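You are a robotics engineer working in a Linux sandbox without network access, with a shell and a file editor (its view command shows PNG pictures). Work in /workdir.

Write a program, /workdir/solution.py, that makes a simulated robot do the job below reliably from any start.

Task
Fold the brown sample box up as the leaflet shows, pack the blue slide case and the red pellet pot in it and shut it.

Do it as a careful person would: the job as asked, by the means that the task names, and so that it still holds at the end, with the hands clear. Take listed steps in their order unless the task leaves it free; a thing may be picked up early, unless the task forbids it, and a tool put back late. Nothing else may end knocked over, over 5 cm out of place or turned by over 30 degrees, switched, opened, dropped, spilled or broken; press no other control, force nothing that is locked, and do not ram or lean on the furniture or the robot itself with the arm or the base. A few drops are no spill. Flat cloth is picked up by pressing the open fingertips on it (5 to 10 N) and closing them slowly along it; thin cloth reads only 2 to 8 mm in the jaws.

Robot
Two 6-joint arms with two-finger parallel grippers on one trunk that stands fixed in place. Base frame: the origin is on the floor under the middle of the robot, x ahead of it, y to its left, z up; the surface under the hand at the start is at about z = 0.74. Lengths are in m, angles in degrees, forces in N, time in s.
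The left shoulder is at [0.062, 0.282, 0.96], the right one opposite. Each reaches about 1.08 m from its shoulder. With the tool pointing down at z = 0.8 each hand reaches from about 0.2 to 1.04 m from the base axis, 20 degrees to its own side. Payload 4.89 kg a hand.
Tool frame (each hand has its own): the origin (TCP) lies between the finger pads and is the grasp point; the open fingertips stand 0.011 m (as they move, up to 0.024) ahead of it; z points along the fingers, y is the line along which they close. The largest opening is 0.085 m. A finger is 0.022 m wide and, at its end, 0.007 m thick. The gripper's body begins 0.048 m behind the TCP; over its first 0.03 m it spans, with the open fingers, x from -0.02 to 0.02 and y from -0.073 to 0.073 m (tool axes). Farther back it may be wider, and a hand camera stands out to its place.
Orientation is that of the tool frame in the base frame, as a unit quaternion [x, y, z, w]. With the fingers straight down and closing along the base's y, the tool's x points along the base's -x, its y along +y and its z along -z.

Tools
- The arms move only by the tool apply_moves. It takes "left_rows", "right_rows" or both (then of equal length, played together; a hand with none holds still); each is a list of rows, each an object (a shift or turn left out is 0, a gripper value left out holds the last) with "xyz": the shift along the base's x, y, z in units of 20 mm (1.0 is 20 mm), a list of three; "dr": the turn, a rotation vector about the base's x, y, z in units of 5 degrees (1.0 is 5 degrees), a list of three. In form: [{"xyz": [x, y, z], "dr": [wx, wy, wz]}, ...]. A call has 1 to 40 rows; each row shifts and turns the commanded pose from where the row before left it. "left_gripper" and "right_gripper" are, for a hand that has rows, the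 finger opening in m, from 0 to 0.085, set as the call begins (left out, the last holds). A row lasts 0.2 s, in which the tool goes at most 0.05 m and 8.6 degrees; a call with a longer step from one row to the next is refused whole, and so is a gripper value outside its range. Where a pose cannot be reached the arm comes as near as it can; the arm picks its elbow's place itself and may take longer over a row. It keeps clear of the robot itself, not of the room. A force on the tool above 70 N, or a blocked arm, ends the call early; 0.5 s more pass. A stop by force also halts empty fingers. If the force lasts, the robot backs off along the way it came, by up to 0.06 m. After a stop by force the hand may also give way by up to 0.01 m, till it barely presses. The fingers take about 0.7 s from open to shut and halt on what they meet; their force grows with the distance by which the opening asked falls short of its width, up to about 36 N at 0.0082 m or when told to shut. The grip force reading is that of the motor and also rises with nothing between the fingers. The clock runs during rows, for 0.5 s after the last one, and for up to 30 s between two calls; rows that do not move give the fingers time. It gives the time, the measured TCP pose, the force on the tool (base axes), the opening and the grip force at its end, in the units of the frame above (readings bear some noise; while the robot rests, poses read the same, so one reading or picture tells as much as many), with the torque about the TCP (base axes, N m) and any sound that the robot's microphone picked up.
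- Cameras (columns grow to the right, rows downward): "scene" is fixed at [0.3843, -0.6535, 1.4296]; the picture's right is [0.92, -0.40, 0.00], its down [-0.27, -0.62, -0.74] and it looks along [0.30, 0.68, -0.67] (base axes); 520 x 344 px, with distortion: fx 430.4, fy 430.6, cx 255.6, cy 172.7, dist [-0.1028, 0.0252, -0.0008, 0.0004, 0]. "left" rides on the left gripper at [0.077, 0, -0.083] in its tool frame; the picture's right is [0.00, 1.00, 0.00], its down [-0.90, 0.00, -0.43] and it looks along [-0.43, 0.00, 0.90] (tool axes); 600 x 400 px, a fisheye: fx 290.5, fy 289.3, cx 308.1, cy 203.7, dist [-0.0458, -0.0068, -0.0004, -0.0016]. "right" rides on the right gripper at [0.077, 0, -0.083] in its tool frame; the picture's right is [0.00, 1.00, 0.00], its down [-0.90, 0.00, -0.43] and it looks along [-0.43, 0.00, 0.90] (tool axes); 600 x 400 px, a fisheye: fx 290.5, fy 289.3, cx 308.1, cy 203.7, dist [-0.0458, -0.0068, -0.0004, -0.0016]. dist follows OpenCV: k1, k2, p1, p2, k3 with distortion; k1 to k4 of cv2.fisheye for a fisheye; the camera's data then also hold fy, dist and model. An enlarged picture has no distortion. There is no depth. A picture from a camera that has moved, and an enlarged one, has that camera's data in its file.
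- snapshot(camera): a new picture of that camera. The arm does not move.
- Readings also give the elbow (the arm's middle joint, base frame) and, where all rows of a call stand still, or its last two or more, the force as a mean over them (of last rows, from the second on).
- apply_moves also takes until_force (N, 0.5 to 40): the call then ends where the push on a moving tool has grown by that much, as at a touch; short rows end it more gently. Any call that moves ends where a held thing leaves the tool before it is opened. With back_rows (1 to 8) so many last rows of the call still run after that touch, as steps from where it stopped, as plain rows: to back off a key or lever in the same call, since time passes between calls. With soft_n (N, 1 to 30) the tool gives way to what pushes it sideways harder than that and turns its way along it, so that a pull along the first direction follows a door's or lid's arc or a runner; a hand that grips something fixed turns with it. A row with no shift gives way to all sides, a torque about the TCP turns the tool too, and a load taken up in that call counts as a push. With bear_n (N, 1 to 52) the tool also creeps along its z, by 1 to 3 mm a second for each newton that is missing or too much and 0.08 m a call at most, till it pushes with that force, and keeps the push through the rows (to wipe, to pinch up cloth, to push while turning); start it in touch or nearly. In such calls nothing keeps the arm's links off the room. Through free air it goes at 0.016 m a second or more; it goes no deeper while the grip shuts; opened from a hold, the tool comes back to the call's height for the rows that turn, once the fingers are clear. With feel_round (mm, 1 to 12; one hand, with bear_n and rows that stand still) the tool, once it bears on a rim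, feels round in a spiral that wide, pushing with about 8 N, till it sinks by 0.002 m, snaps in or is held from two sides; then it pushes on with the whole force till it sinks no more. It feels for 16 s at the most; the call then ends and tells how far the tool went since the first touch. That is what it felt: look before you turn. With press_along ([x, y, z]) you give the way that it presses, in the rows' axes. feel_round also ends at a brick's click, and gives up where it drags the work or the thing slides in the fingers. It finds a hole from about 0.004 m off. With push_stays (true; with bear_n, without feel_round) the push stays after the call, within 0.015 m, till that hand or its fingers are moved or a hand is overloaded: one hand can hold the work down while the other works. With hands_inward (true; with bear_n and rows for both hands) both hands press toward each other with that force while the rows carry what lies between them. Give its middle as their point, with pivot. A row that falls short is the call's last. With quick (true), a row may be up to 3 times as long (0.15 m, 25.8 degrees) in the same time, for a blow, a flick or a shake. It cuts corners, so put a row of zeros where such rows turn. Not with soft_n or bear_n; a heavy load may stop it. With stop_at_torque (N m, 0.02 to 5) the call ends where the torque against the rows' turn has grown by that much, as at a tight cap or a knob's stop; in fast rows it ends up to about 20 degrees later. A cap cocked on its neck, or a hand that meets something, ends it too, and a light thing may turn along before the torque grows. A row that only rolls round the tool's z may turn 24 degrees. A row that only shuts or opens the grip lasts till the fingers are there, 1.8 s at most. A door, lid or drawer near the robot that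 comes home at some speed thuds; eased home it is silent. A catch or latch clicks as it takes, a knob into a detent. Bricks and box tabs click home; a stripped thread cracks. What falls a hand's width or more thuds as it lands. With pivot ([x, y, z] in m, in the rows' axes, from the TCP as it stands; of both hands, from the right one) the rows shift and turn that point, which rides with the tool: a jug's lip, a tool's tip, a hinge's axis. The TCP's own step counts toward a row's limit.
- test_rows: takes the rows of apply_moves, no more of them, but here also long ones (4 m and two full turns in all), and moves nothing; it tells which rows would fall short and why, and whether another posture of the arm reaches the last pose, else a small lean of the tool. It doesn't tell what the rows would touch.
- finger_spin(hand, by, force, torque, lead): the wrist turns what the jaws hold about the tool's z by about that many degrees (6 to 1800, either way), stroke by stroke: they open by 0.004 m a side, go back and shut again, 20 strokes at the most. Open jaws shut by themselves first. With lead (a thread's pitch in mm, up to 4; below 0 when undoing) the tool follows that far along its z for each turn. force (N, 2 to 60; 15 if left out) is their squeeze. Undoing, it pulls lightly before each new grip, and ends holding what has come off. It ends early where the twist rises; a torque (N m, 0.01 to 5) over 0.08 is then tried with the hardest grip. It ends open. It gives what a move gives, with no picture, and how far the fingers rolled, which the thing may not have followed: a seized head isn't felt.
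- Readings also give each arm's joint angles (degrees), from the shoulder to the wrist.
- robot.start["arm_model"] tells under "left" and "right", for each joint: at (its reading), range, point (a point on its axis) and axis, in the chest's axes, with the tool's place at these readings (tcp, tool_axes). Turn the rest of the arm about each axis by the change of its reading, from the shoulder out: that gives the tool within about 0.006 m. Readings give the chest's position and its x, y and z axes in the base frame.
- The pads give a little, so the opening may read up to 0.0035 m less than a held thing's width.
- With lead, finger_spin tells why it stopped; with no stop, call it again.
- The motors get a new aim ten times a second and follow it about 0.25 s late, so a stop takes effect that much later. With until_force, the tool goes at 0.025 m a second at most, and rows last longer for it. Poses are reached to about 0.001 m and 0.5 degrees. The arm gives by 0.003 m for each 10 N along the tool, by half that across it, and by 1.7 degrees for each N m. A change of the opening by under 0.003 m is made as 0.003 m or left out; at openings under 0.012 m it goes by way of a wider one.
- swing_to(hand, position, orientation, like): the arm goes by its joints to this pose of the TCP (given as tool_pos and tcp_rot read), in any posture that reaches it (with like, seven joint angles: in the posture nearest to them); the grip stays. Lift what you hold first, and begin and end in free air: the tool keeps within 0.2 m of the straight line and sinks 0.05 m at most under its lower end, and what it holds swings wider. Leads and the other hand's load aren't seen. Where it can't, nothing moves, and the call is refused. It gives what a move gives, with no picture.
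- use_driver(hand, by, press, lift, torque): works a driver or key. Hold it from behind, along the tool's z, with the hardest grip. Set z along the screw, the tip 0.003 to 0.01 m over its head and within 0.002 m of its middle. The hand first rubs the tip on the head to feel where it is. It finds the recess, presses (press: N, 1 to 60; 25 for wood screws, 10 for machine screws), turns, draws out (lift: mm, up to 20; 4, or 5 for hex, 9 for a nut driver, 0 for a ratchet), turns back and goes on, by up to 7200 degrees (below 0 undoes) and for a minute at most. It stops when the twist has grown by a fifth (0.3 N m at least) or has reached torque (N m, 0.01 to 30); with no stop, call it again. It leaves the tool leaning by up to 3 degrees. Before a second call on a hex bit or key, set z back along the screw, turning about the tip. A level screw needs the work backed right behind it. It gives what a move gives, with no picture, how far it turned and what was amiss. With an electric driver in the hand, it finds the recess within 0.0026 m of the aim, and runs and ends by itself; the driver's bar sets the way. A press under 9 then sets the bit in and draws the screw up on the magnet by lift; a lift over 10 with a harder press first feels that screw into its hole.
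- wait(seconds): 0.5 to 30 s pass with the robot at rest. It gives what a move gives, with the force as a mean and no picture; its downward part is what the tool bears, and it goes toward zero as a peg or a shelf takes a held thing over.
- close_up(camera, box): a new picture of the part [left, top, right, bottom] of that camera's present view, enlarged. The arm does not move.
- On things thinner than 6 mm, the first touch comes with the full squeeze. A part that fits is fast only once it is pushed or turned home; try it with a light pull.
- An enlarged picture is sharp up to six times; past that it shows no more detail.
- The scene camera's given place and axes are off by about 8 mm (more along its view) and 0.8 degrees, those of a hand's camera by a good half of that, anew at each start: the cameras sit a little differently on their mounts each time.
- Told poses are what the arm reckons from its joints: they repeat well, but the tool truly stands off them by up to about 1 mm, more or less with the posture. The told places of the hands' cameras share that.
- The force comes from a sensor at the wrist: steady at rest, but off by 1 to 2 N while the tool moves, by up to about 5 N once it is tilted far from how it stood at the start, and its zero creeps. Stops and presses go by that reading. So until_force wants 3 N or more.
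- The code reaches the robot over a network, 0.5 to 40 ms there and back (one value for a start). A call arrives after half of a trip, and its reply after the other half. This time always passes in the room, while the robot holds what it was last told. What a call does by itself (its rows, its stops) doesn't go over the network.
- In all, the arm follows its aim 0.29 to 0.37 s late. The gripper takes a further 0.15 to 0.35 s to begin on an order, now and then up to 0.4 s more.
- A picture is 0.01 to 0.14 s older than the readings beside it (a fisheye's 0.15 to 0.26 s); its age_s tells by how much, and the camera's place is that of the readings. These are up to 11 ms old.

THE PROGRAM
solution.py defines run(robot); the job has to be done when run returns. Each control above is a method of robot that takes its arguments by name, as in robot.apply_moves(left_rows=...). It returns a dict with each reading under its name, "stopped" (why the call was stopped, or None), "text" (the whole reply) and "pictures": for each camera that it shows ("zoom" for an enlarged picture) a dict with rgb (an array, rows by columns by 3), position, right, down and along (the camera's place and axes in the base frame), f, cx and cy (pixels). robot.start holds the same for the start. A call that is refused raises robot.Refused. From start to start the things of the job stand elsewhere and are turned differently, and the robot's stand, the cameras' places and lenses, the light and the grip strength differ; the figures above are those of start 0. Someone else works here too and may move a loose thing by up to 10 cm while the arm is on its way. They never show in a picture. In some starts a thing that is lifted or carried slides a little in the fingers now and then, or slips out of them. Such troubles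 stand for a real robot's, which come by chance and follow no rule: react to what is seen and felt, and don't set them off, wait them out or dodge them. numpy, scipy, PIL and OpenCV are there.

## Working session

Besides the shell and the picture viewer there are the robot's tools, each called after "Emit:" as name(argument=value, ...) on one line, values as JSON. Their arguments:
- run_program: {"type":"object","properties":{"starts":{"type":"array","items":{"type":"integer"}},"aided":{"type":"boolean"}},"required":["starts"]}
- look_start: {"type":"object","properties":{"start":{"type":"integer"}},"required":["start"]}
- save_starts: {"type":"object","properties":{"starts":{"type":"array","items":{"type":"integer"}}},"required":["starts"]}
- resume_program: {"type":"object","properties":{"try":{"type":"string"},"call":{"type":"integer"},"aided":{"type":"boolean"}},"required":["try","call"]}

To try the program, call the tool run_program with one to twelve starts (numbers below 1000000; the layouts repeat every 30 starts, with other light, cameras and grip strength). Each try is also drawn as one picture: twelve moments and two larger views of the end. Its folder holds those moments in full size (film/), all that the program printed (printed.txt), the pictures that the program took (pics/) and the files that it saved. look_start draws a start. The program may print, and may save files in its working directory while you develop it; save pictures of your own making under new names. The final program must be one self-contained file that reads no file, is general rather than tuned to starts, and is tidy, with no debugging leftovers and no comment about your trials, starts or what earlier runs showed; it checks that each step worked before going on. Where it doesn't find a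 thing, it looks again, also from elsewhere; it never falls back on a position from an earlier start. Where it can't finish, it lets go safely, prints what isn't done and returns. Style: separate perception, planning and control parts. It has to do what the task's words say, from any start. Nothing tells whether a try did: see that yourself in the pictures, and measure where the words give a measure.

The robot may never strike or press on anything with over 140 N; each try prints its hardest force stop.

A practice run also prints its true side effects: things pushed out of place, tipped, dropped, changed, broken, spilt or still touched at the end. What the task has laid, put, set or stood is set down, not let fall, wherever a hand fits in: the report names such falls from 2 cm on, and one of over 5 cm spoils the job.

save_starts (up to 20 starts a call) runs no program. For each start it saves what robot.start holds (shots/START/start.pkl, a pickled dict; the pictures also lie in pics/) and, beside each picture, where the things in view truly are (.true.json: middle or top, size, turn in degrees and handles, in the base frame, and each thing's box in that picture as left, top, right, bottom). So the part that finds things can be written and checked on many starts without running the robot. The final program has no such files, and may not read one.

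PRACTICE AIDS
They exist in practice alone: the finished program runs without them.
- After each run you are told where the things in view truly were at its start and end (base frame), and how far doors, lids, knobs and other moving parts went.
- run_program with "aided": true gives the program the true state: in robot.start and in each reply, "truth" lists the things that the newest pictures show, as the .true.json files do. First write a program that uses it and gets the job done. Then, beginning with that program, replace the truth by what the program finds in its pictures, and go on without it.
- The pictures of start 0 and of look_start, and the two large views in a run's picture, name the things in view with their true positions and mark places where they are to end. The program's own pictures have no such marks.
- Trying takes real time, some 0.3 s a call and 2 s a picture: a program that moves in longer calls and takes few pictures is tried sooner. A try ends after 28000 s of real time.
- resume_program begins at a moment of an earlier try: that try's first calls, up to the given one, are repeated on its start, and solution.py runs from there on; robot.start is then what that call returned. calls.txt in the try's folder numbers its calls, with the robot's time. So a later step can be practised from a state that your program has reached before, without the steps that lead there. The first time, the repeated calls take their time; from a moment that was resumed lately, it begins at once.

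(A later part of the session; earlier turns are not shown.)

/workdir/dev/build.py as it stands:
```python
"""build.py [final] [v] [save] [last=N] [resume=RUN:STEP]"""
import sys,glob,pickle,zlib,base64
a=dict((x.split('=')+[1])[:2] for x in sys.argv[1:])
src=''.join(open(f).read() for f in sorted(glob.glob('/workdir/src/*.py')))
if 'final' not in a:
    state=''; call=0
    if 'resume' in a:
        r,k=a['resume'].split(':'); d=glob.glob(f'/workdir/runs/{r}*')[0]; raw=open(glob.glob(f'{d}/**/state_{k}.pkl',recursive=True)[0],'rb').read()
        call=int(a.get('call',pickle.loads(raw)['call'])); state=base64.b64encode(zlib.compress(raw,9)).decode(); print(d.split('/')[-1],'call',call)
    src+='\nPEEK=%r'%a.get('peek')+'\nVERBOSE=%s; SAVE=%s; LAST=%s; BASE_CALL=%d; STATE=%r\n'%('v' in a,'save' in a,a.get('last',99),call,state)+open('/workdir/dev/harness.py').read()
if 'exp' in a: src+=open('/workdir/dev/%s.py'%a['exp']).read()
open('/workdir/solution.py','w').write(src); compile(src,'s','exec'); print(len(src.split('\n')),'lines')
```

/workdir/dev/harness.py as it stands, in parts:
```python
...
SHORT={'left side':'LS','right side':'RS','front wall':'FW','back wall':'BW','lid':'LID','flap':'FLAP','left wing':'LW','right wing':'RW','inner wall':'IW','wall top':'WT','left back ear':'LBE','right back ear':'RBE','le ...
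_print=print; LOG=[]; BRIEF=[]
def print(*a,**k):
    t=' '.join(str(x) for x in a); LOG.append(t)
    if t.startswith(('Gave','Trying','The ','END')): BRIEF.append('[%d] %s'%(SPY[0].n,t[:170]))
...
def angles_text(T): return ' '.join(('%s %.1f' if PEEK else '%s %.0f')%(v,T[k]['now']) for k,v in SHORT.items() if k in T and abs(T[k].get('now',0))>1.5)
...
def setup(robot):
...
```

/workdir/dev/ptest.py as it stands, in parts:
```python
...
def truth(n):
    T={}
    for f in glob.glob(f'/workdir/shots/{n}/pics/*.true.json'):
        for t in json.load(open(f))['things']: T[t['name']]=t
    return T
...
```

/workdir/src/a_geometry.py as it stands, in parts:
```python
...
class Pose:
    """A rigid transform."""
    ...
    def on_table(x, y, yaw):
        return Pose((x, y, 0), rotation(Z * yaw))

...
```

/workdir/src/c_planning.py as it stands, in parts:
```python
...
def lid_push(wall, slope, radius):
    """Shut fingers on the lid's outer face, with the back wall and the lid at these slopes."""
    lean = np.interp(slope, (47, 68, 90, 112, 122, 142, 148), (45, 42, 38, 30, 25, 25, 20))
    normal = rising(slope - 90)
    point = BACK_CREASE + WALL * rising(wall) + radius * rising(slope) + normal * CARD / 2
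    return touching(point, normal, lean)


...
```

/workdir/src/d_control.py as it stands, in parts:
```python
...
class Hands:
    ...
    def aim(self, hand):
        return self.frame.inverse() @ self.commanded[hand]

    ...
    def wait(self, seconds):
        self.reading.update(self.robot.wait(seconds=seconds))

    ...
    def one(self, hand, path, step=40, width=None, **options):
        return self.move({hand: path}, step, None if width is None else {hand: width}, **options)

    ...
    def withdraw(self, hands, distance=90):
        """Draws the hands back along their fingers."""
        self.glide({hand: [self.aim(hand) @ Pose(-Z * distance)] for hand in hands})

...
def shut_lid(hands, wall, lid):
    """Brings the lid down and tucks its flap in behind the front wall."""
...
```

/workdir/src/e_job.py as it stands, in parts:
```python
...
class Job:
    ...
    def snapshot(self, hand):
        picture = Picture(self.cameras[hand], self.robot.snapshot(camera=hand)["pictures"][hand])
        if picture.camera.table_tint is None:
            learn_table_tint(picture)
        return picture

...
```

```bash
cd /workdir && grep -vE "^    \[" runs/048_start16/log.txt | cut -c1-220 | head -70
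```

```text
== 0 find the blank (call 0, 0 s real)
[9] found [ 540.3  203.6 -151.9] err [ 1.2  0.3 -0.2] tilt 0 |  | true 
  edge 375.0 mounts [-4.6 -1.1  5.1  0.2  0.4  0. ] [0.9 3.5 0.9 0.  0.5 0.4] spots [495. 150. -72.] [485. 150. -72.] [520. 100.   0.]
== 1 slide the blank to where both hands reach it (call 9, 15 s real)
[17] look [ 507.6  198.6 -107.3] err [ 1.1 -0.  -0.2] tilt 0 |  | true 
[25] look [494.7 155.3 -75.5] err [ 0.6 -0.5 -0.1] tilt 0 |  | true 
== 2 fold the sides up (call 25, 82 s real)
[46] look [494.8 154.5 -75.4] err [ 0.5 -0.1 -0.1] tilt 0 | LS 67 | true LS 68
[68] look [495.  155.  -75.4] err [ 0.8 -0.2 -0.1] tilt 0 | RS 66 | true LS 68 RS 66
== 3 fold the ears in (call 68, 191 s real)
[85] look [495.6 155.2 -75.6] err [ 0.7  0.2 -0.2] tilt 0 | RFE 76 RBE 82 | true LS 68 RS 62 RBE 82 RFE 80
[103] look [495.4 154.8 -75.4] err [ 0.6 -0.1 -0.1] tilt 0 | LFE 79 LBE 81 | true LS 64 RS 62 LBE 79 RBE 82 LFE 82 RFE 80
== 4 fold the front wall up and over (call 103, 281 s real)
  [138] heard click, click
[146] look [496.8 149.7 -74.8] err [ 0.6 -1.2 -0. ] tilt 0 |  | true LS 89 RS 89 FW 89 IW 89 WT 90 LBE 79 RBE 82 LFE 90 RFE 90
== 5 fold the back wall up (call 146, 411 s real)
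[159] look [503.7 152.  -75.5] err [ 0.6 -0.9 -0.4] tilt 0 | BW 29 | true LS 89 RS 89 BW 29 IW 89 WT 90 LBE 82 RBE 82 RFE 90
== 6 fold the lid's wings and flap (call 159, 448 s real)
  [174] stopped: stopped in row 4 (left hand): the held thing left the tool; the commanded pose is now the measured one
[181] look [503.4 151.2 -75.8] err [ 0.6 -1.4 -0.1] tilt 0 | BW 28 LW 88 | true LS 89 RS 89 BW 28 LW 87 IW 89 WT 90 LBE 82 RBE 82 RFE 90
  [199] stopped: stopped in row 3 (right hand): the held thing left the tool; the commanded pose is now the measured one
[206] look [503.7 151.7 -75.7] err [ 0.6 -1.4 -0.2] tilt 0 | BW 28 RW 78 | true LS 89 RS 89 BW 28 LW 87 RW 81 IW 89 WT 90 LBE 82 RBE 82 RFE 90
[227] look [503.1 151.8 -75.5] err [ 0.  -1.8 -0.1] tilt 0 | BW 28 FLAP 77 | true LS 89 RS 89 BW 28 FLAP 78 LW 87 RW 81 IW 89 WT 90 LBE 82 RBE 82 RFE 90
== 7 turn the box for packing (call 227, 622 s real)
[240] look [520.1  98.2  -0.1] err [-1.1 -1.8 -0.1] tilt 0 | BW 27 | true LS 89 RS 89 FW 89 BW 28 FLAP 78 LW 87 RW 81 IW 89 WT 90 LFE 90 RFE 90
== 8 pack the blue slide case (call 240, 658 s real)
  [243] blue slide case [639.  -94.7  29.7] true [638. -95.  13.] 30.0 0
  [245] blue slide case [637.6 -95.2  30.1] true [638. -95.  13.] 30.0 0
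  [251] stopped: stopped in row 10 (right hand): the force on the tool changed by as much as was asked; the commanded pose now lies on the row's line, as far along as 
[256] look [520.1  98.3  -0.1] err [-1.1 -1.7 -0.1] tilt 0 | BW 27 | true LS 89 RS 89 FW 89 BW 28 FLAP 78 LW 87 RW 81 IW 89 WT 90 LFE 90 RFE 90
  [258] blue slide case [556.1 100.6  90. ] true [556. 100.  12.] 90.0 0
== 9 pack the red pellet pot (call 258, 697 s real)
  [261] red pellet pot [ 674.3 -162.4    0. ] true [ 671. -162.   13.] 16.0 0
  [263] red pellet pot [ 670.2 -162.3  180. ] true [ 671. -162.   13.] 16.0 0
  [269] stopped: stopped in row 10 (right hand): the force on the tool changed by as much as was asked; the commanded pose now lies on the row's line, as far along as 
[274] look [520.3  98.6  -0.1] err [-0.9 -1.4 -0.1] tilt 0 | BW 27 | true LS 89 RS 89 FW 89 BW 28 FLAP 78 LW 87 RW 81 IW 89 WT 90 LFE 90 RFE 90
  [276] red pellet pot [489.7 100.5  90. ] true [491. 100.  12.] 16.0 0
== 10 shut the lid (call 276, 735 s real)
[279] look [520.4  98.6  -0.1] err [-0.8 -1.4 -0.1] tilt 0 | BW 27 | true LS 89 RS 89 FW 89 BW 28 FLAP 78 LW 87 RW 81 IW 89 WT 90 LFE 90 RFE 90
  [294] box not located; true [522.   97.7   0. ] FW 89 BW 50 LID 47 FLAP 78 LW 87 RW 81 IW 89 WT 90 LBE 86 RBE 86 LFE 90 RFE 90
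  [297] box not located; true [522.   97.7   0. ] FW 89 BW 50 LID 47 FLAP 78 LW 87 RW 81 IW 89 WT 90 LBE 86 RBE 86 LFE 90 RFE 90
[300] look [521.1  97.   -0.4] err [-0.7 -0.7 -0.3] tilt 0 | BW 53 LID 45 | true LS 89 FW 89 BW 50 LID 47 FLAP 78 LW 87 RW 81 IW 89 WT 90 LBE 86 RBE 86 LFE 90 RFE 90
  [311] stopped: stopped in row 4 (left hand): the force on the tool changed by as much as was asked; the commanded pose now lies on the row's line, as far along as th
  [315] box not located; true [523.3  97.   -0.4] FW 89 BW 50 LID 47 FLAP 78 LW 87 RW 81 IW 84 WT 95 LBE 87 RBE 86 LFE 90 RFE 90
[318] look [522.6  96.7  -0.5] err [-0.7 -0.3 -0.1] tilt 0 | BW 44 LID 53 | true FW 89 BW 50 LID 47 FLAP 78 LW 87 RW 81 IW 84 WT 95 LBE 87 RBE 86 LFE 90 RFE 90
  [333] box not located; true [523.4 -22.4   0.4] LS 90 RS 88 FW 89 BW 51 LID 48 FLAP 78 LW 87 RW 74 IW 96 WT 83 LBE 87 RBE 85
[336] look [522.8 -23.9   0. ] err [-0.6 -1.5 -0.3] tilt 0 | BW 50 LID 49 | true LS 90 RS 88 FW 89 BW 51 LID 48 FLAP 78 LW 87 RW 74 IW 96 WT 83 LBE 87 RBE 85 LFE 90 RFE 90
  [347] stopped: stopped in row 7 (left hand): the force on the tool changed by as much as was asked; the commanded pose now lies on the row's line, as far along as th
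  [351] box not located; true [525.2 -28.6  -0.2] LS 88 RS 92 FW 82 BW 89 LID 83 FLAP 147 LW 86 RW -5 IW 66 WT 50 LBE 92 RBE 90 LFE 89 RFE 89
  [354] box not located; true [525.2 -28.6  -0.2] LS 88 RS 92 FW 82 BW 89 LID 83 FLAP 147 LW 86 RW -5 IW 66 WT 50 LBE 92 RBE 90 LFE 89 RFE 89
  [357] box not located; true [525.2 -28.6  -0.2] LS 88 RS 92 FW 82 BW 89 LID 83 FLAP 147 LW 86 RW -5 IW 66 WT 50 LBE 92 RBE 90 LFE 89 RFE 89
Gave up: the box cannot be made out. Not done: shut the lid
END LS 88 RS 92 FW 82 BW 89 LID 83 FLAP 147 LW 86 RW -5 IW 66 WT 50 RBE 90 LFE 89 RFE 89
```

View /workdir/runs/048_start16/film.png

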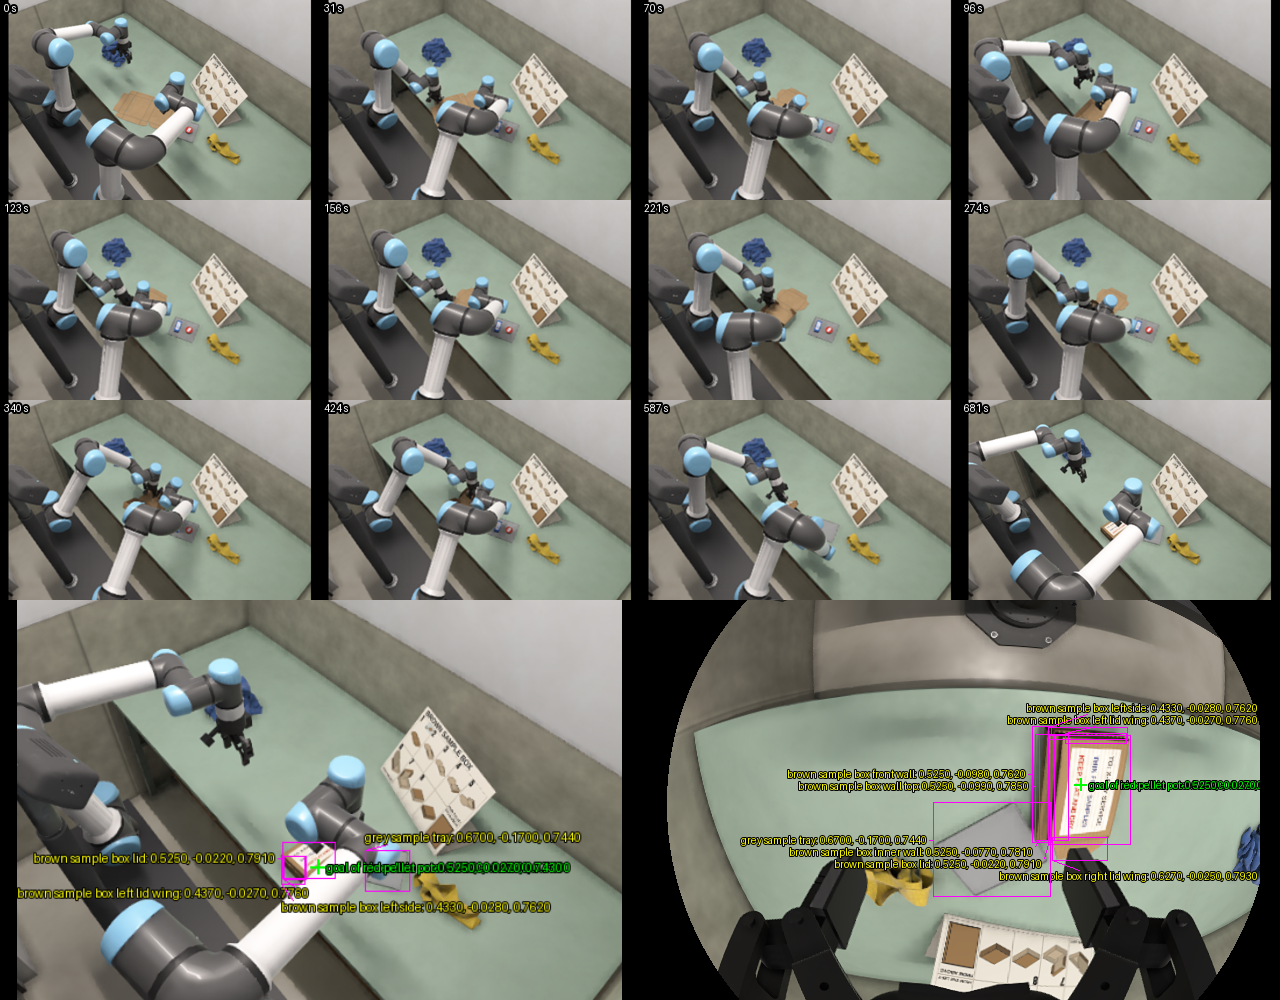

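```bash
cd /workdir && awk '/^== 10/{f=1} f' runs/048_start16/log.txt | cut -c1-190 | head -34; echo; awk '/^== 10/{f=1} f' runs/048_start17/log.txt | cut -c1-190 | head -24; for s in 12 13 14 17; do grep -E "look.*FLAP.*true" runs/048_start$s/log.txt | head -1 | cut -c1-170; done; grep -E "stopped|Trying" runs/048_start12/log.txt | cut -c1-170 | head
```

```text
== 10 shut the lid (call 276, 735 s real)
[279] look [520.4  98.6  -0.1] err [-0.8 -1.4 -0.1] tilt 0 | BW 27 | true LS 89 RS 89 FW 89 BW 28 FLAP 78 LW 87 RW 81 IW 89 WT 90 LFE 90 RFE 90
    [280] l [ -0.3 250.1  69.1] e[-0.4  0.3  0.2] F[ 1.   2.5 -1.6] w0.0 r [ -0.4 -66.2  69.2] e[-0.4 -0.2  0.3] F[-0.9  0.3  0. ] w0.0
    [281] l [  0.5 249.2  58.9] e[ 0.7 -0.6  0.3] F[ 1.5  2.6 -0.8] w0.0 r [ -0.1 -66.   54.1] e[-0.1  0.  -0. ] F[-0.6 -0.2 -0.1] w0.0
    [282] r [ -0.3 -66.1  44.3] e[-0.3 -0.1  0.2] F[-0.8 -0.  -0.3] w0.0
    [283] l [  0.1  31.8 135.9] e[-0.   1.  -0.4] F[ 1.   3.2 -0.1] w0.0
    [284] l [  0.3 -16.6  88.3] e[0.3 0.5 0.4] F[1.8 1.3 0.6] w0.0
    [285] r [ -0.1 -88.2  58. ] e[-0.2  0.1  0.7] F[-0.9  0.8 -0.6] w0.0
    [286] l [ -0.1 -22.1  75.1] e[-0.1  0.7 -0.1] F[0.7 1.7 0.8] w0.0
    [287] r [ -0.4 -57.3  55.9] e[-0.6 -1.   0.6] F[-0.5 -2.2 -1.4] w0.0
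    [288] l [  0.4 -24.6  64.7] e[0.4 1.7 1.3] F[0.4 4.9 3.8] w0.0
    [289] r [  -0.  -114.    74.7] e[-0.2 -0.7  0.3] F[-0.9  0.5 -0.6] w0.0
    [290] l [ -0.2 -28.   44.1] e[-0.2  0.6  0.7] F[0.6 0.6 1.5] w0.0
    [291] l [-0.1 -7.3 99.5] e[-0.2  0.7 -0.3] F[ 0.7  1.2 -0.6] w0.0 r [  -0.4 -166.   105. ] e[-0.6 -0.8  0.6] F[-1.1  0.2 -0.7] w0.0
  [294] box not located; true [522.   97.7   0. ] FW 89 BW 50 LID 47 FLAP 78 LW 87 RW 81 IW 89 WT 90 LBE 86 RBE 86 LFE 90 RFE 90
  [297] box not located; true [522.   97.7   0. ] FW 89 BW 50 LID 47 FLAP 78 LW 87 RW 81 IW 89 WT 90 LBE 86 RBE 86 LFE 90 RFE 90
[300] look [521.1  97.   -0.4] err [-0.7 -0.7 -0.3] tilt 0 | BW 53 LID 45 | true LS 89 FW 89 BW 50 LID 47 FLAP 78 LW 87 RW 81 IW 89 WT 90 LBE 86 RBE 86 LFE 90 RFE 90
    [301] r [  0.2 -66.9  68.8] e[ 0.1 -0.9 -0.1] F[-0.6  0.2 -0.4] w0.0
    [302] r [ -0.2 -65.2  54.1] e[-0.1  0.9  0.1] F[-0.7  0.1 -0.2] w0.0
    [303] r [  0.2 -66.5  43.8] e[ 0.1 -0.5 -0.3] F[-0.4  0.1 -0.1] w0.0
    [304] l [  1.1   2.4 125.1] e[1.  3.6 8.5] F[-0.4 14.6 18.8] w0.0
    [305] l [ -1.  -17.9  87.6] e[-1.1 -0.7 -0.3] F[ 1.3  1.4 -0.6] w0.0
    [306] r [ -0.2 -88.8  57.9] e[-0.3 -0.5  0.5] F[-1.   0.3 -0.4] w0.0
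    [307] l [ -0.2 -23.1  75.1] e[-0.2 -0.2 -0.1] F[1.1 1.4 0. ] w0.0
    [308] r [ -0.  -57.1  55.5] e[-0.1 -0.8  0.1] F[-0.9 -1.4 -0.7] w0.0
    [309] l [  0.1 -25.2  70.3] e[-0.   1.1  6.8] F[-0.7  8.2 16.5] w0.0
    [310] r [  -0.5 -113.3   74.7] e[-0.6 -0.1  0.2] F[-0.9  0.4 -0.5] w0.0
  [311] stopped: stopped in row 4 (left hand): the force on the tool changed by as much as was asked; the commanded pose now lies on the row's line, as far along as th
    [311] l [  0.5 -26.   70. ] e[0. 0. 0.] F[1.8 0.8 1.1] w0.0
    [312] l [ -0.2  -5.8 125.7] e[-0.7 -0.5 -0.6] F[ 1.2  0.9 -0.5] w0.0 r [  -0.9 -165.2  104.9] e[-0.5  0.4  0.2] F[-1.1 -0.  -0.5] w0.0
  [315] box not located; true [523.3  97.   -0.4] FW 89 BW 50 LID 47 FLAP 78 LW 87 RW 81 IW 84 WT 95 LBE 87 RBE 86 LFE 90 RFE 90
[318] look [522.6  96.7  -0.5] err [-0.7 -0.3 -0.1] tilt 0 | BW 44 LID 53 | true FW 89 BW 50 LID 47 FLAP 78 LW 87 RW 81 IW 84 WT 95 LBE 87 RBE 86 LFE 90 RFE 90
    [319] r [ -0.  -65.7  69. ] e[0.  0.3 0.1] F[-0.8  0.3 -0.3] w0.0
    [320] r [  0.3 -66.   53.8] e[ 0.3 -0.  -0.3] F[-0.3 -0.1 -0.1] w0.0

== 10 shut the lid (call 296, 805 s real)
[299] look [520.8 100.2   0.4] err [ 0.  -1.2  0.2] tilt 0 | BW 31 | true LS 90 RS 89 FW 89 BW 32 FLAP 74 LW 85 RW 85 IW 89 WT 90 LFE 90 RFE 90
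    [300] l [ -1.1 245.5  71.9] e[-1.1  0.3  0.2] F[ 1.9  1.3 -0.4] w0.0 r [ -0.7 -65.   69.5] e[-0.7  1.   0.6] F[-1.7  0.3 -1.2] w0.0
    [301] r [  0.3 -65.8  54.9] e[0.2 0.2 0.8] F[-1.9  0.4 -0.9] w0.0
    [302] r [ -0.6 -66.8  43.8] e[-0.5 -0.8 -0.3] F[-1.8  1.3 -0.5] w0.0
    [303] l [  0.1  30.9 137. ] e[0.1 0.1 0.6] F[ 1.   1.7 -0.7] w0.0
    [304] l [  0.3 -17.3  88.3] e[ 0.4 -0.2  0.3] F[ 0.8 -0.   0.9] w0.0
    [305] r [  0.6 -88.7  57.6] e[ 0.6 -0.5  0.2] F[-1.7  1.7 -1.6] w0.0
    [306] l [  0.4 -23.   76. ] e[ 0.5 -0.2  0.7] F[1.  0.3 1.4] w0.0
    [307] r [  0.  -57.4  54.9] e[ 0.  -1.2 -0.5] F[-1.3 -1.3 -2. ] w0.0
    [308] l [  0.4 -26.3  64.8] e[ 0.4 -0.   1.3] F[1.3 2.6 3.2] w0.0
    [309] r [  -0.4 -114.4   74.3] e[-0.4 -1.2 -0.2] F[-2.   1.2 -1.2] w0.0
    [310] l [  0.4 -29.3  43.9] e[ 0.4 -0.7  0.4] F[0.9 0.2 1.5] w0.0
    [311] l [  0.1  -8.8 100.1] e[ 0.2 -0.7  0.2] F[ 1.1  0.9 -0.6] w0.0 r [   0.1 -166.4  104.5] e[ 0.1 -1.2  0.1] F[-2.   1.2 -1.3] w0.0
[314] look [521.3  99.    0.6] err [-0.3 -0.6  0.3] tilt 0 | BW 90 LID 90 | true LS 90 RS 89 FW 89 BW 90 LID 90 FLAP 90 LW 87 RW 87 IW 89 WT 90 LBE 90 RBE 90 LFE 90 RFE 90
The box is folded, packed and shut.
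END LS 90 RS 89 FW 89 BW 90 LID 90 FLAP 90 LW 87 IW 89 WT 90 LBE 90 LFE 90 RFE 90
[265] look [427.3 160.4 -65.4] err [-0.6 -1.9  0.3] tilt 0 | BW 28 FLAP 77 | true RS 89 BW 28 FLAP 77 LW 83 RW 84 IW 89 WT 90 LBE 82 RBE 82 RFE 90
[227] look [459.  157.3 -70.6] down  | BW 32 FLAP 75 | true LS 89 RS 89 FW 89 FLAP 75 LW 82 RW 82 IW 90 WT 89 LBE 84 RBE 83 RFE 90
[217] look [502.5 136.7 -69. ] err [ 1.2 -0.9  0.5] tilt 0 | BW 28 FLAP 75 | true LS 89 RS 89 BW 29 FLAP 76 LW 83 RW 82 IW 88 WT 91 LBE 82 RBE 82 RFE 90
[247] look [487.1 147.5 -71.4] down  | BW 32 FLAP 73 | true LS 89 RS 89 FW 89 FLAP 74 LW 85 RW 85 IW 89 WT 90 LBE 83 RBE 83 RFE 90
  [13] stopped: stopped in row 3 (left hand): the force on the tool changed by as much as was asked; the commanded pose now lies on the row's line, as far along as th
  [15] stopped: stopped in row 5 (left hand): the force on the tool changed by as much as was asked; the commanded pose now lies on the row's line, as far along as th
  [17] stopped: stopped in row 4 (left hand): the force on the tool passed its limit at 70 N (the readings are from after the stop); the commanded pose is now the mea
  [19] stopped: stopped in row 5 (left hand): the force on the tool changed by as much as was asked; the commanded pose now lies on the row's line, as far along as th
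  [21] stopped: stopped in row 4 (left hand): the force on the tool changed by as much as was asked; the commanded pose now lies on the row's line, as far along as th
  [23] stopped: stopped in row 10 (left hand): the force on the tool changed by as much as was asked; the commanded pose now lies on the row's line, as far along as t
  [213] stopped: stopped in row 3 (left hand): the held thing left the tool; the commanded pose is now the measured one
  [236] stopped: stopped in row 4 (right hand): the held thing left the tool; the commanded pose is now the measured one
  [289] stopped: stopped in row 10 (right hand): the force on the tool changed by as much as was asked; the commanded pose now lies on the row's line, as far along as 
  [307] stopped: stopped in row 10 (right hand): the force on the tool changed by as much as was asked; the commanded pose now lies on the row's line, as far along as 
```

```bash
cd /workdir && cat > dev/x1.py <<'E'

def run_(robot):
    job,hands=setup(robot)
    job.box=job.box; hands.frame=job.box.frame
    shut_lid(hands,27,0)
    for i in range(2):
        hands.wait(2); s=hands.robot; s.truth={}; s.snapshot(camera='left'); s.snapshot(camera='right'); print(angles_text(s.truth))
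    for l in LOG: _print(l[:230])
E
python3 dev/build.py v peek=right resume=048_start16:10 call=279 exp=x1
```

```text
048_start16 call 279
1580 lines
```

Emit:
resume_program(try="048_start16", call=279, aided=true)

```text
start 16: the program ran to its end; ended at 570 s after 30 calls; force stops 0; side effects: none; picture: runs/049_start16/film.png
truly, at the start (base frame, m): brown sample box middle [0.541, 0.204, 0.742], turned -152.0 degrees; blue slide case middle [0.638, -0.095, 0.753], turned 30.0 degrees; brown sample box inside top [0.542, 0.203, 0.743], turned -152.0 degrees; red pellet pot middle [0.671, -0.162, 0.753], turned 16.0 degrees; brown sample box left front ear middle [0.598, 0.336, 0.742], turned to -0.0 degrees (shut 90.0, open 0.0); grey sample tray middle [0.655, -0.131, 0.744], turned 26.0 degrees; brown sample box right lid wing middle [0.532, 0.005, 0.742], turned to 0.0 degrees (shut 90.0, open 0.0); brown sample box lid flap middle [0.658, -0.013, 0.741], turned to 0.0 degrees (shut 90.0, open 0.0); brown sample box inner wall middle [0.477, 0.323, 0.742], turned to 0.0 degrees (shut 90.0, open 0.0); brown sample box left side middle [0.64, 0.257, 0.742], turned to -0.0 degrees (shut 90.0, open 0.0); brown sample box wall top middle [0.488, 0.302, 0.742], turned to 0.0 degrees (shut 90.0, open 0.0); brown sample box front wall middle [0.5, 0.281, 0.742], turned to -0.0 degrees (shut 90.0, open 0.0); brown sample box lid middle [0.621, 0.055, 0.742], turned to -0.0 degrees (shut 90.0, open 0.0); brown sample box right back ear middle [0.483, 0.075, 0.742], turned to 0.0 degrees (shut 90.0, open 0.0); brown sample box left back ear middle [0.681, 0.181, 0.742], turned to 0.0 degrees (shut 90.0, open 0.0); brown sample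 box back wall middle [0.582, 0.127, 0.742], turned to 0.0 degrees (shut 90.0, open 0.0)
truly, at the end (base frame, m): brown sample box inside top [0.521, 0.099, 0.743], turned 0.0 degrees; brown sample box lid middle [0.521, 0.102, 0.781], turned to 90.9 degrees (shut 90.0, open 0.0); brown sample box wall top middle [0.521, 0.034, 0.783], turned to 89.7 degrees (shut 90.0, open 0.0); brown sample box lid flap middle [0.521, 0.041, 0.763], turned to 89.4 degrees (shut 90.0, open 0.0); brown sample box inner wall middle [0.521, 0.037, 0.762], turned to 89.3 degrees (shut 90.0, open 0.0); brown sample box back wall middle [0.521, 0.164, 0.762], turned to 90.4 degrees (shut 90.0, open 0.0); brown sample box front wall middle [0.521, 0.03, 0.762], turned to 89.3 degrees (shut 90.0, open 0.0); brown sample box left lid wing middle [0.434, 0.1, 0.766], turned to 87.2 degrees (shut 90.0, open 0.0); brown sample box left back ear middle [0.453, 0.16, 0.762], turned to 89.7 degrees (shut 90.0, open 0.0); brown sample box left side middle [0.43, 0.097, 0.762], turned to 89.1 degrees (shut 90.0, open 0.0); brown sample box right side middle [0.613, 0.097, 0.762], turned to 89.1 degrees (shut 90.0, open 0.0); brown sample box left front ear middle [0.455, 0.034, 0.762], turned to 89.5 degrees (shut 90.0, open 0.0); grey sample tray middle [0.656, -0.131, 0.744], turned 26.0 degrees; yellow lens cloth middle [0.73, -0.382, 0.762], its own corners [[0.696, -0.302, 0.741], [0.686, -0.374, 0.758], [0.746, -0.515, 0.741], [0.699, -0.399, 0.768]], 18% lying open
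truly, parts that move: brown sample box left front ear turns from 90 (shut) to 0 (open) degrees: -0 at the start, -0.6 to 160.2 on the way, 89.5 at the end; brown sample box right lid wing turns from 90 (shut) to 0 (open) degrees: 0 at the start, 0 to 156.7 on the way, 87.2 at the end; brown sample box lid flap turns from 90 (shut) to 0 (open) degrees: 0 at the start, 0 to 152.5 on the way, 89.4 at the end; brown sample box inner wall turns from 90 (shut) to 0 (open) degrees: 0 at the start, 0 to 108.7 on the way, 89.3 at the end; brown sample box left side turns from 90 (shut) to 0 (open) degrees: -0 at the start, -0 to 134.4 on the way, 89.1 at the end; brown sample box wall top turns from 90 (shut) to 0 (open) degrees: 0 at the start, 0 to 98.3 on the way, 89.7 at the end; brown sample box front wall turns from 90 (shut) to 0 (open) degrees: -0 at the start, -0 to 91.6 on the way, 89.3 at the end; brown sample box lid turns from 90 (shut) to 0 (open) degrees: -0 at the start, -0.4 to 90.9 on the way, 90.9 at the end
 e[-0.   0.1  0. ] F[ 1.7  2.1 -1.4] w0.0 r [  0.4 -66.1  44.6] e[ 0.5 -0.1  0.5] F[-0.6 -0.  -0.3] w0.0 
           LS 89.1 RS 88.9 FW 89.3 FLAP 77.9 LW 87.0 RW 81.0 IW 89.3 WT 89.7 RBE 81.6 LFE 89.
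    [287] l [  0.3  32.3 136.2] e[ 0.3  1.6 -0.2] F[ 1.2  3.2 -0.1] w0.0 r [  0.3 -66.6  44.7] e[ 0.5 -0.6  0.6] F[-0.9 -1.2 -0.1] w0.0 
           LS 88.9 RS 88.9 FW 89.3 BW 90.6 LID 20.8 FLAP 77.9 LW 87.0 RW 81.0 IW 89.3 WT 89.7
    [289] l [  0.  -16.   87.3] e[ 0.1  1.  -0.6] F[1.5 1.6 0.4] w0.0 r [  0.3 -66.4  44.7] e[ 0.5 -0.4  0.6] F[-1.2 -1.1  0. ] w0.0 
           LS 88.9 RS 88.9 FW 89.3 BW 90.6 LID 62.1 FLAP 77.9 LW 87.0 RW 86.3 IW 89.3 WT 89.7 LF
    [291] l [  0.1 -15.9  87.5] e[ 0.2  1.2 -0.4] F[ 2.1  1.8 -0.2] w0.0 r [  1.  -88.7  57.7] e[ 1.  -0.4  0.4] F[-0.9  0.6 -0.6] w0.0 
           LS 88.9 RS 88.9 FW 89.3 BW 90.6 LID 61.9 FLAP 77.9 LW 87.0 RW 86.3 IW 89.3 WT 89.7
    [293] l [ -0.2 -21.8  74.5] e[-0.1  1.  -0.7] F[0.8 1.7 0.7] w0.0 r [  0.7 -88.4  58. ] e[ 0.8 -0.2  0.6] F[-1.3  0.2 -0.6] w0.0 
           LS 88.9 RS 88.9 FW 89.3 BW 90.6 LID 70.3 FLAP 77.9 LW 87.0 RW 86.6 IW 89.3 WT 89.7 LF
    [295] l [ -0.1 -21.6  75. ] e[-0.   1.1 -0.2] F[0.7 2.5 1.3] w0.0 r [  0.1 -57.3  55.8] e[ 0.2 -1.1  0.4] F[-0.3 -2.2 -1.4] w0.0 
           LS 88.9 RS 88.9 FW 89.3 BW 90.4 LID 70.2 FLAP 102.2 LW 87.0 RW 86.6 IW 89.3 WT 89.7 L
    [297] l [  0.4 -24.4  64.7] e[0.4 1.8 1.3] F[1.9 4.9 3.5] w0.0 r [  0.2 -57.5  55.1] e[ 0.4 -1.2 -0.3] F[-1.2 -3.2 -2.8] w0.0 
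           LS 88.9 RS 88.9 FW 89.3 BW 90.6 LID 76.7 FLAP 105.9 LW 87.0 RW 86.8 IW 89.3 WT 89.7 LFE 
    [299] l [ -0.2 -25.2  62.9] e[-0.1  1.1 -0.5] F[1.3 1.3 0.7] w0.0 r [   0.4 -113.8   75.3] e[ 0.4 -0.6  0.9] F[-0.9  0.3 -0.7] w0.0 
           LS 88.9 RS 88.9 FW 89.2 BW 90.3 LID 78.4 FLAP 96.3 LW 87.0 RW 86.8 IW 89.3 WT 89.7
    [301] l [  0.  -27.7  43.4] e[0.1 0.9 0. ] F[0.5 1.4 1.7] w0.0 r [   0.2 -113.8   75.3] e[ 0.3 -0.6  0.9] F[-0.9  0.3 -0.7] w0.0 
           LS 89.0 RS 89.0 FW 89.2 BW 90.4 LID 90.9 FLAP 89.4 LW 87.2 RW 87.2 IW 89.3 WT 89.7 LF
    [303] l [ 0.3 -7.2 98.8] e[ 0.4  0.9 -1. ] F[ 1.4  1.2 -0.7] w0.0 r [   0.2 -165.4  105.4] e[ 0.3 -0.2  1. ] F[-1.   0.3 -0.9] w0.0 
           LS 89.1 RS 89.1 FW 89.3 BW 90.4 LID 90.9 FLAP 89.4 LW 87.2 RW 87.2 IW 89.3 WT 89.7
LS 89.1 RS 89.1 FW 89.3 BW 90.4 LID 90.9 FLAP 89.4 LW 87.2 RW 87.2 IW 89.3 WT 89.7 LBE 89.7 RBE 89.7 LFE 89.5
LS 89.1 RS 89.1 FW 89.3 BW 90.4 LID 90.9 FLAP 89.4 LW 87.2 RW 87.2 IW 89.3 WT 89.7 LBE 89.7 RBE 89.7 LFE 89.5
```

```bash
cd /workdir && cat > dev/x1.py <<'E'

def peek(hands,tag=''):
    s=hands.robot; s.truth={}; s.snapshot(camera='left'); s.snapshot(camera='right')
    print(tag,' '.join('%s %.1f'%(v,s.truth[k]['now']) for k,v in SHORT.items() if k in s.truth))
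def run_(robot):
    job,hands=setup(robot); hands.frame=Pose.on_table(520.4,98.6,-0.1)
    peek(hands)
    for i in range(4):
        hands.one('left',[hands.aim('left')+Z*2]*3); peek(hands)
    hands.withdraw(['left'],60); peek(hands)
    for l in LOG: _print(l[:230])
E
python3 dev/build.py v resume=048_start16:10 call=290 exp=x1; sed -n 286,293p runs/048_start16/calls.txt | cut -c1-200
```

```text
048_start16 call 290
1583 lines
286 556.9 s apply_moves
287 559.1 s apply_moves
288 560.5 s apply_moves
289 562.1 s apply_moves
290 564.1 s apply_moves
291 565.4 s apply_moves
292 570.1 s apply_moves
293 570.1 s snapshot
```

Emit:
resume_program(try="048_start16", call=290, aided=true)

```text
start 16: the program ran to its end; ended at 570 s after 17 calls; force stops 0; side effects: sample box lid is still touched; picture: runs/050_start16/film.png
truly, at the start (base frame, m): brown sample box middle [0.541, 0.204, 0.742], turned -152.0 degrees; blue slide case middle [0.638, -0.095, 0.753], turned 30.0 degrees; brown sample box inside top [0.542, 0.203, 0.743], turned -152.0 degrees; red pellet pot middle [0.671, -0.162, 0.753], turned 16.0 degrees; brown sample box left front ear middle [0.598, 0.336, 0.742], turned to -0.0 degrees (shut 90.0, open 0.0); grey sample tray middle [0.655, -0.131, 0.744], turned 26.0 degrees; brown sample box right lid wing middle [0.532, 0.005, 0.742], turned to 0.0 degrees (shut 90.0, open 0.0); brown sample box lid flap middle [0.658, -0.013, 0.741], turned to 0.0 degrees (shut 90.0, open 0.0); brown sample box inner wall middle [0.477, 0.323, 0.742], turned to 0.0 degrees (shut 90.0, open 0.0); brown sample box left side middle [0.64, 0.257, 0.742], turned to -0.0 degrees (shut 90.0, open 0.0); brown sample box wall top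 middle [0.488, 0.302, 0.742], turned to 0.0 degrees (shut 90.0, open 0.0); brown sample box front wall middle [0.5, 0.281, 0.742], turned to -0.0 degrees (shut 90.0, open 0.0); brown sample box lid middle [0.621, 0.055, 0.742], turned to -0.0 degrees (shut 90.0, open 0.0); brown sample box right back ear middle [0.483, 0.075, 0.742], turned to 0.0 degrees (shut 90.0, open 0.0); brown sample box left back ear middle [0.681, 0.181, 0.742], turned to 0.0 degrees (shut 90.0, open 0.0); brown sample box back wall middle [0.582, 0.127, 0.742], turned to 0.0 degrees (shut 90.0, open 0.0)
truly, at the end (base frame, m): brown sample box middle [0.522, 0.098, 0.741], turned 0.0 degrees; blue slide case middle [0.557, 0.098, 0.752], turned 90.0 degrees; red pellet pot middle [0.492, 0.097, 0.752], turned 16.0 degrees; brown sample box lid flap middle [0.522, 0.062, 0.846], turned to 78.2 degrees (shut 90.0, open 0.0); brown sample box lid middle [0.522, 0.123, 0.819], turned to 63.8 degrees (shut 90.0, open 0.0); brown sample box wall top middle [0.522, 0.034, 0.783], turned to 89.7 degrees (shut 90.0, open 0.0); brown sample box front wall middle [0.522, 0.031, 0.762], turned to 89.2 degrees (shut 90.0, open 0.0); brown sample box left lid wing middle [0.434, 0.112, 0.809], turned to 87.1 degrees (shut 90.0, open 0.0); brown sample box right lid wing middle [0.61, 0.112, 0.809], turned to 86.1 degrees (shut 90.0, open 0.0); brown sample box back wall middle [0.522, 0.168, 0.762], turned to 78.7 degrees (shut 90.0, open 0.0); brown sample box left side middle [0.43, 0.098, 0.762], turned to 89.0 degrees (shut 90.0, open 0.0); brown sample box left back ear middle [0.453, 0.161, 0.762], turned to 88.5 degrees (shut 90.0, open 0.0); brown sample box right side middle [0.614, 0.097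, 0.762], turned to 89.0 degrees (shut 90.0, open 0.0); brown sample box right back ear middle [0.59, 0.161, 0.762], turned to 88.5 degrees (shut 90.0, open 0.0); grey sample tray middle [0.656, -0.131, 0.744], turned 26.0 degrees; yellow lens cloth middle [0.73, -0.382, 0.762], its own corners [[0.696, -0.302, 0.741], [0.686, -0.374, 0.758], [0.746, -0.515, 0.741], [0.699, -0.399, 0.768]], 18% lying open
truly, parts that move: brown sample box left front ear turns from 90 (shut) to 0 (open) degrees: -0 at the start, -0 to 89.5 on the way, 89.5 at the end; brown sample box right lid wing turns from 90 (shut) to 0 (open) degrees: 0 at the start, 0 to 87.2 on the way, 86.1 at the end; brown sample box lid flap turns from 90 (shut) to 0 (open) degrees: 0 at the start, 0 to 103.1 on the way, 78.2 at the end; brown sample box inner wall turns from 90 (shut) to 0 (open) degrees: 0 at the start, 0 to 89.3 on the way, 89.3 at the end; brown sample box left side turns from 90 (shut) to 0 (open) degrees: -0 at the start, -0 to 89.1 on the way, 89 at the end; brown sample box wall top turns from 90 (shut) to 0 (open) degrees: 0 at the start, 0 to 89.7 on the way, 89.7 at the end; brown sample box front wall turns from 90 (shut) to 0 (open) degrees: -0 at the start, -0 to 89.3 on the way, 89.2 at the end; brown sample box lid turns from 90 (shut) to 0 (open) degrees: -0 at the start, -0 to 90.3 on the way, 63.8 at the end
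 LS 89.0 RS 89.0 FW 89.2 BW 90.6 LID 90.3 FLAP 90.1 LW 87.2 RW 87.2 IW 89.3 WT 89.7 LBE 90.0 RBE 90.0 LFE 89.5
    [293] l [ -0.2 -28.1  45.4] e[-0.1 -0.1 -0.8] F[ 1.   1.  -0.4] w0.0
 LS 89.0 RS 89.0 FW 89.2 BW 90.1 LID 90.1 FLAP 90.0 LW 87.1 IW 89.3 WT 89.7 LBE 89.6 RBE 89.6 LFE 89.5
    [296] l [ -0.2 -28.1  47.6] e[-0.1 -0.1 -0.6] F[ 1.1  1.2 -0.4] w0.0
 LS 89.0 RS 89.0 FW 89.2 BW 88.9 LID 89.9 FLAP 89.7 LW 87.1 IW 89.3 WT 89.7 LBE 89.4 RBE 89.4 LFE 89.5
    [299] l [ -0.  -27.9  49.8] e[ 0.1  0.1 -0.4] F[ 1.3  1.2 -0.9] w0.0
 LS 89.0 FW 89.2 BW 87.8 LID 89.6 FLAP 89.4 LW 87.1 WT 89.7 LBE 89.3 RBE 89.3 LFE 89.5
    [302] l [  0.1 -28.   50.9] e[ 0.2  0.  -1.3] F[ 1.2  1.1 -0.7] w0.0
 LS 89.0 FW 89.2 BW 87.2 LID 89.5 FLAP 89.1 LW 87.1 WT 89.7 LBE 89.3 RBE 89.3 LFE 89.5
    [305] l [  0.1  -7.5 107.6] e[ 0.3 -0.2 -0.9] F[ 0.8  0.8 -1. ] w0.0
 LS 89.0 RS 89.0 FW 89.2 BW 78.7 LID 63.8 FLAP 78.2 LW 87.1 RW 86.1 WT 89.7 LBE 88.5 RBE 88.5
```

```bash
cd /workdir && cat > dev/x1.py <<'E'

def peek(hands,tag=''):
    s=hands.robot; s.truth={}; s.snapshot(camera='left'); s.snapshot(camera='right')
    print(tag,' '.join('%s %.1f'%(v,s.truth[k]['now']) for k,v in SHORT.items() if k in s.truth and v in ('BW','LID','FLAP','LW','RW','IW','FW')))
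def run_(robot):
    job,hands=setup(robot); hands.frame=Pose.on_table(520.4,98.6,-0.1)
    base=lid_push(90,182,95)
    for d in (0.5,1,2,3,5):
        hands.one('left',[base+Z*-d]*3,step=3); peek(hands,'down %s'%d)
        hands.one('left',[base+Z*7]*3,step=3); peek(hands,'up')
    for l in LOG: _print(l[:230])
E
python3 dev/build.py v resume=048_start16:10 call=290 exp=x1
```

```text
048_start16 call 290
1583 lines
```

Emit:
resume_program(try="048_start16", call=290, aided=true)

```text
start 16: the program ran to its end; ended at 582 s after 30 calls; force stops 0; side effects: none; picture: runs/051_start16/film.png
truly, at the start (base frame, m): brown sample box middle [0.541, 0.204, 0.742], turned -152.0 degrees; blue slide case middle [0.638, -0.095, 0.753], turned 30.0 degrees; brown sample box inside top [0.542, 0.203, 0.743], turned -152.0 degrees; red pellet pot middle [0.671, -0.162, 0.753], turned 16.0 degrees; brown sample box left front ear middle [0.598, 0.336, 0.742], turned to -0.0 degrees (shut 90.0, open 0.0); grey sample tray middle [0.655, -0.131, 0.744], turned 26.0 degrees; brown sample box right lid wing middle [0.532, 0.005, 0.742], turned to 0.0 degrees (shut 90.0, open 0.0); brown sample box lid flap middle [0.658, -0.013, 0.741], turned to 0.0 degrees (shut 90.0, open 0.0); brown sample box inner wall middle [0.477, 0.323, 0.742], turned to 0.0 degrees (shut 90.0, open 0.0); brown sample box left side middle [0.64, 0.257, 0.742], turned to -0.0 degrees (shut 90.0, open 0.0); brown sample box wall top middle [0.488, 0.302, 0.742], turned to 0.0 degrees (shut 90.0, open 0.0); brown sample box front wall middle [0.5, 0.281, 0.742], turned to -0.0 degrees (shut 90.0, open 0.0); brown sample box lid middle [0.621, 0.055, 0.742], turned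 to -0.0 degrees (shut 90.0, open 0.0); brown sample box right back ear middle [0.483, 0.075, 0.742], turned to 0.0 degrees (shut 90.0, open 0.0); brown sample box left back ear middle [0.681, 0.181, 0.742], turned to 0.0 degrees (shut 90.0, open 0.0); brown sample box back wall middle [0.582, 0.127, 0.742], turned to 0.0 degrees (shut 90.0, open 0.0)
truly, at the end (base frame, m): brown sample box middle [0.522, 0.097, 0.741], turned 0.0 degrees; brown sample box inside top [0.522, 0.099, 0.743], turned 0.0 degrees; brown sample box lid middle [0.522, 0.104, 0.78], turned to 95.5 degrees (shut 90.0, open 0.0); brown sample box wall top middle [0.522, 0.034, 0.783], turned to 89.7 degrees (shut 90.0, open 0.0); brown sample box lid flap middle [0.522, 0.042, 0.761], turned to 84.0 degrees (shut 90.0, open 0.0); brown sample box inner wall middle [0.522, 0.038, 0.762], turned to 89.3 degrees (shut 90.0, open 0.0); brown sample box front wall middle [0.522, 0.03, 0.762], turned to 89.3 degrees (shut 90.0, open 0.0); brown sample box left front ear middle [0.456, 0.034, 0.762], turned to 89.5 degrees (shut 90.0, open 0.0); brown sample box back wall middle [0.523, 0.165, 0.762], turned to 87.1 degrees (shut 90.0, open 0.0); brown sample box left lid wing middle [0.435, 0.103, 0.764], turned to 87.3 degrees (shut 90.0, open 0.0); brown sample box left side middle [0.431, 0.097, 0.762], turned to 89.7 degrees (shut 90.0, open 0.0); brown sample box right side middle [0.614, 0.097, 0.762], turned to 89.7 degrees (shut 90.0, open 0.0); brown sample box left back ear middle [0.454, 0.161, 0.762], turned to 89.3 degrees (shut 90.0, open 0.0); grey sample tray middle [0.656, -0.131, 0.744], turned 26.0 degrees; yellow lens cloth middle [0.73, -0.382, 0.762], its own corners [[0.696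, -0.302, 0.741], [0.686, -0.374, 0.758], [0.746, -0.515, 0.741], [0.699, -0.399, 0.768]], 18% lying open
truly, parts that move: brown sample box left front ear turns from 90 (shut) to 0 (open) degrees: -0 at the start, -0 to 89.5 on the way, 89.5 at the end; brown sample box right lid wing turns from 90 (shut) to 0 (open) degrees: 0 at the start, 0 to 0 on the way, 0 at the end; brown sample box lid flap turns from 90 (shut) to 0 (open) degrees: 0 at the start, 0 to 90.1 on the way, 84 at the end; brown sample box inner wall turns from 90 (shut) to 0 (open) degrees: 0 at the start, 0 to 89.3 on the way, 89.3 at the end; brown sample box left side turns from 90 (shut) to 0 (open) degrees: -0 at the start, -0 to 89.7 on the way, 89.7 at the end; brown sample box wall top turns from 90 (shut) to 0 (open) degrees: 0 at the start, 0 to 89.7 on the way, 89.7 at the end; brown sample box front wall turns from 90 (shut) to 0 (open) degrees: -0 at the start, -0 to 89.3 on the way, 89.3 at the end; brown sample box lid turns from 90 (shut) to 0 (open) degrees: -0 at the start, -0 to 95.5 on the way, 95.5 at the end
    [291] l [  0.3 -28.4  42.8] e[ 0.3  0.2 -0.1] F[0.3 2.  1.3] w0.0
down 0.5 FW 89.3 BW 90.6 LID 91.1 FLAP 89.2 LW 87.2 IW 89.3
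    [294] l [  0.4 -28.5  49.4] e[ 0.3  0.2 -1.1] F[ 1.9  1.2 -0.5] w0.0
up FW 89.3 BW 87.4 LID 90.3 FLAP 88.7 LW 87.1 IW 89.3
    [297] l [  0.3 -28.7  42.5] e[ 0.2 -0.   0. ] F[0.4 0.6 1.6] w0.0
down 1 FW 89.3 BW 87.7 LID 94.1 FLAP 85.6 LW 87.3 IW 89.3
    [300] l [  0.3 -28.6  49.7] e[ 0.2  0.1 -0.8] F[ 1.2  1.4 -1. ] w0.0
up FW 89.3 BW 86.9 LID 93.3 FLAP 86.0 LW 87.3 IW 89.3
    [303] l [ -0.1 -29.2  41.8] e[-0.2 -0.5  0.3] F[ 1.  -0.1  1.9] w0.0
down 2 FW 89.3 BW 87.3 LID 95.0 FLAP 84.5 LW 87.3 IW 89.3
    [306] l [  0.3 -29.3  49.6] e[ 0.2 -0.6 -0.9] F[ 1.8  1.  -0.9] w0.0
up FW 89.3 BW 87.2 LID 95.0 FLAP 84.5 LW 87.3 IW 89.3
    [309] l [  0.7 -29.2  40.8] e[ 0.6 -0.5  0.3] F[0.7 0.1 2. ] w0.0
down 3 FW 89.3 BW 87.5 LID 95.4 FLAP 84.1 LW 87.3 IW 89.3
    [312] l [ -0.  -29.1  49.1] e[-0.1 -0.4 -1.4] F[ 1.3  0.9 -0.8] w0.0
up FW 89.3 BW 87.5 LID 95.5 FLAP 84.0 LW 87.3 IW 89.3
    [315] l [  0.2 -28.9  40.2] e[ 0.1 -0.2  1.7] F[-0.2  0.9  5.3] w0.0
down 5 FW 89.3 BW 87.6 LID 95.5 FLAP 84.0 LW 87.4 IW 89.3
    [318] l [  0.2 -28.8  49. ] e[ 0.1 -0.1 -1.5] F[ 1.4  0.7 -0.8] w0.0
up FW 89.3 BW 87.1 LID 95.5 FLAP 84.0 LW 87.3 IW 89.3
```

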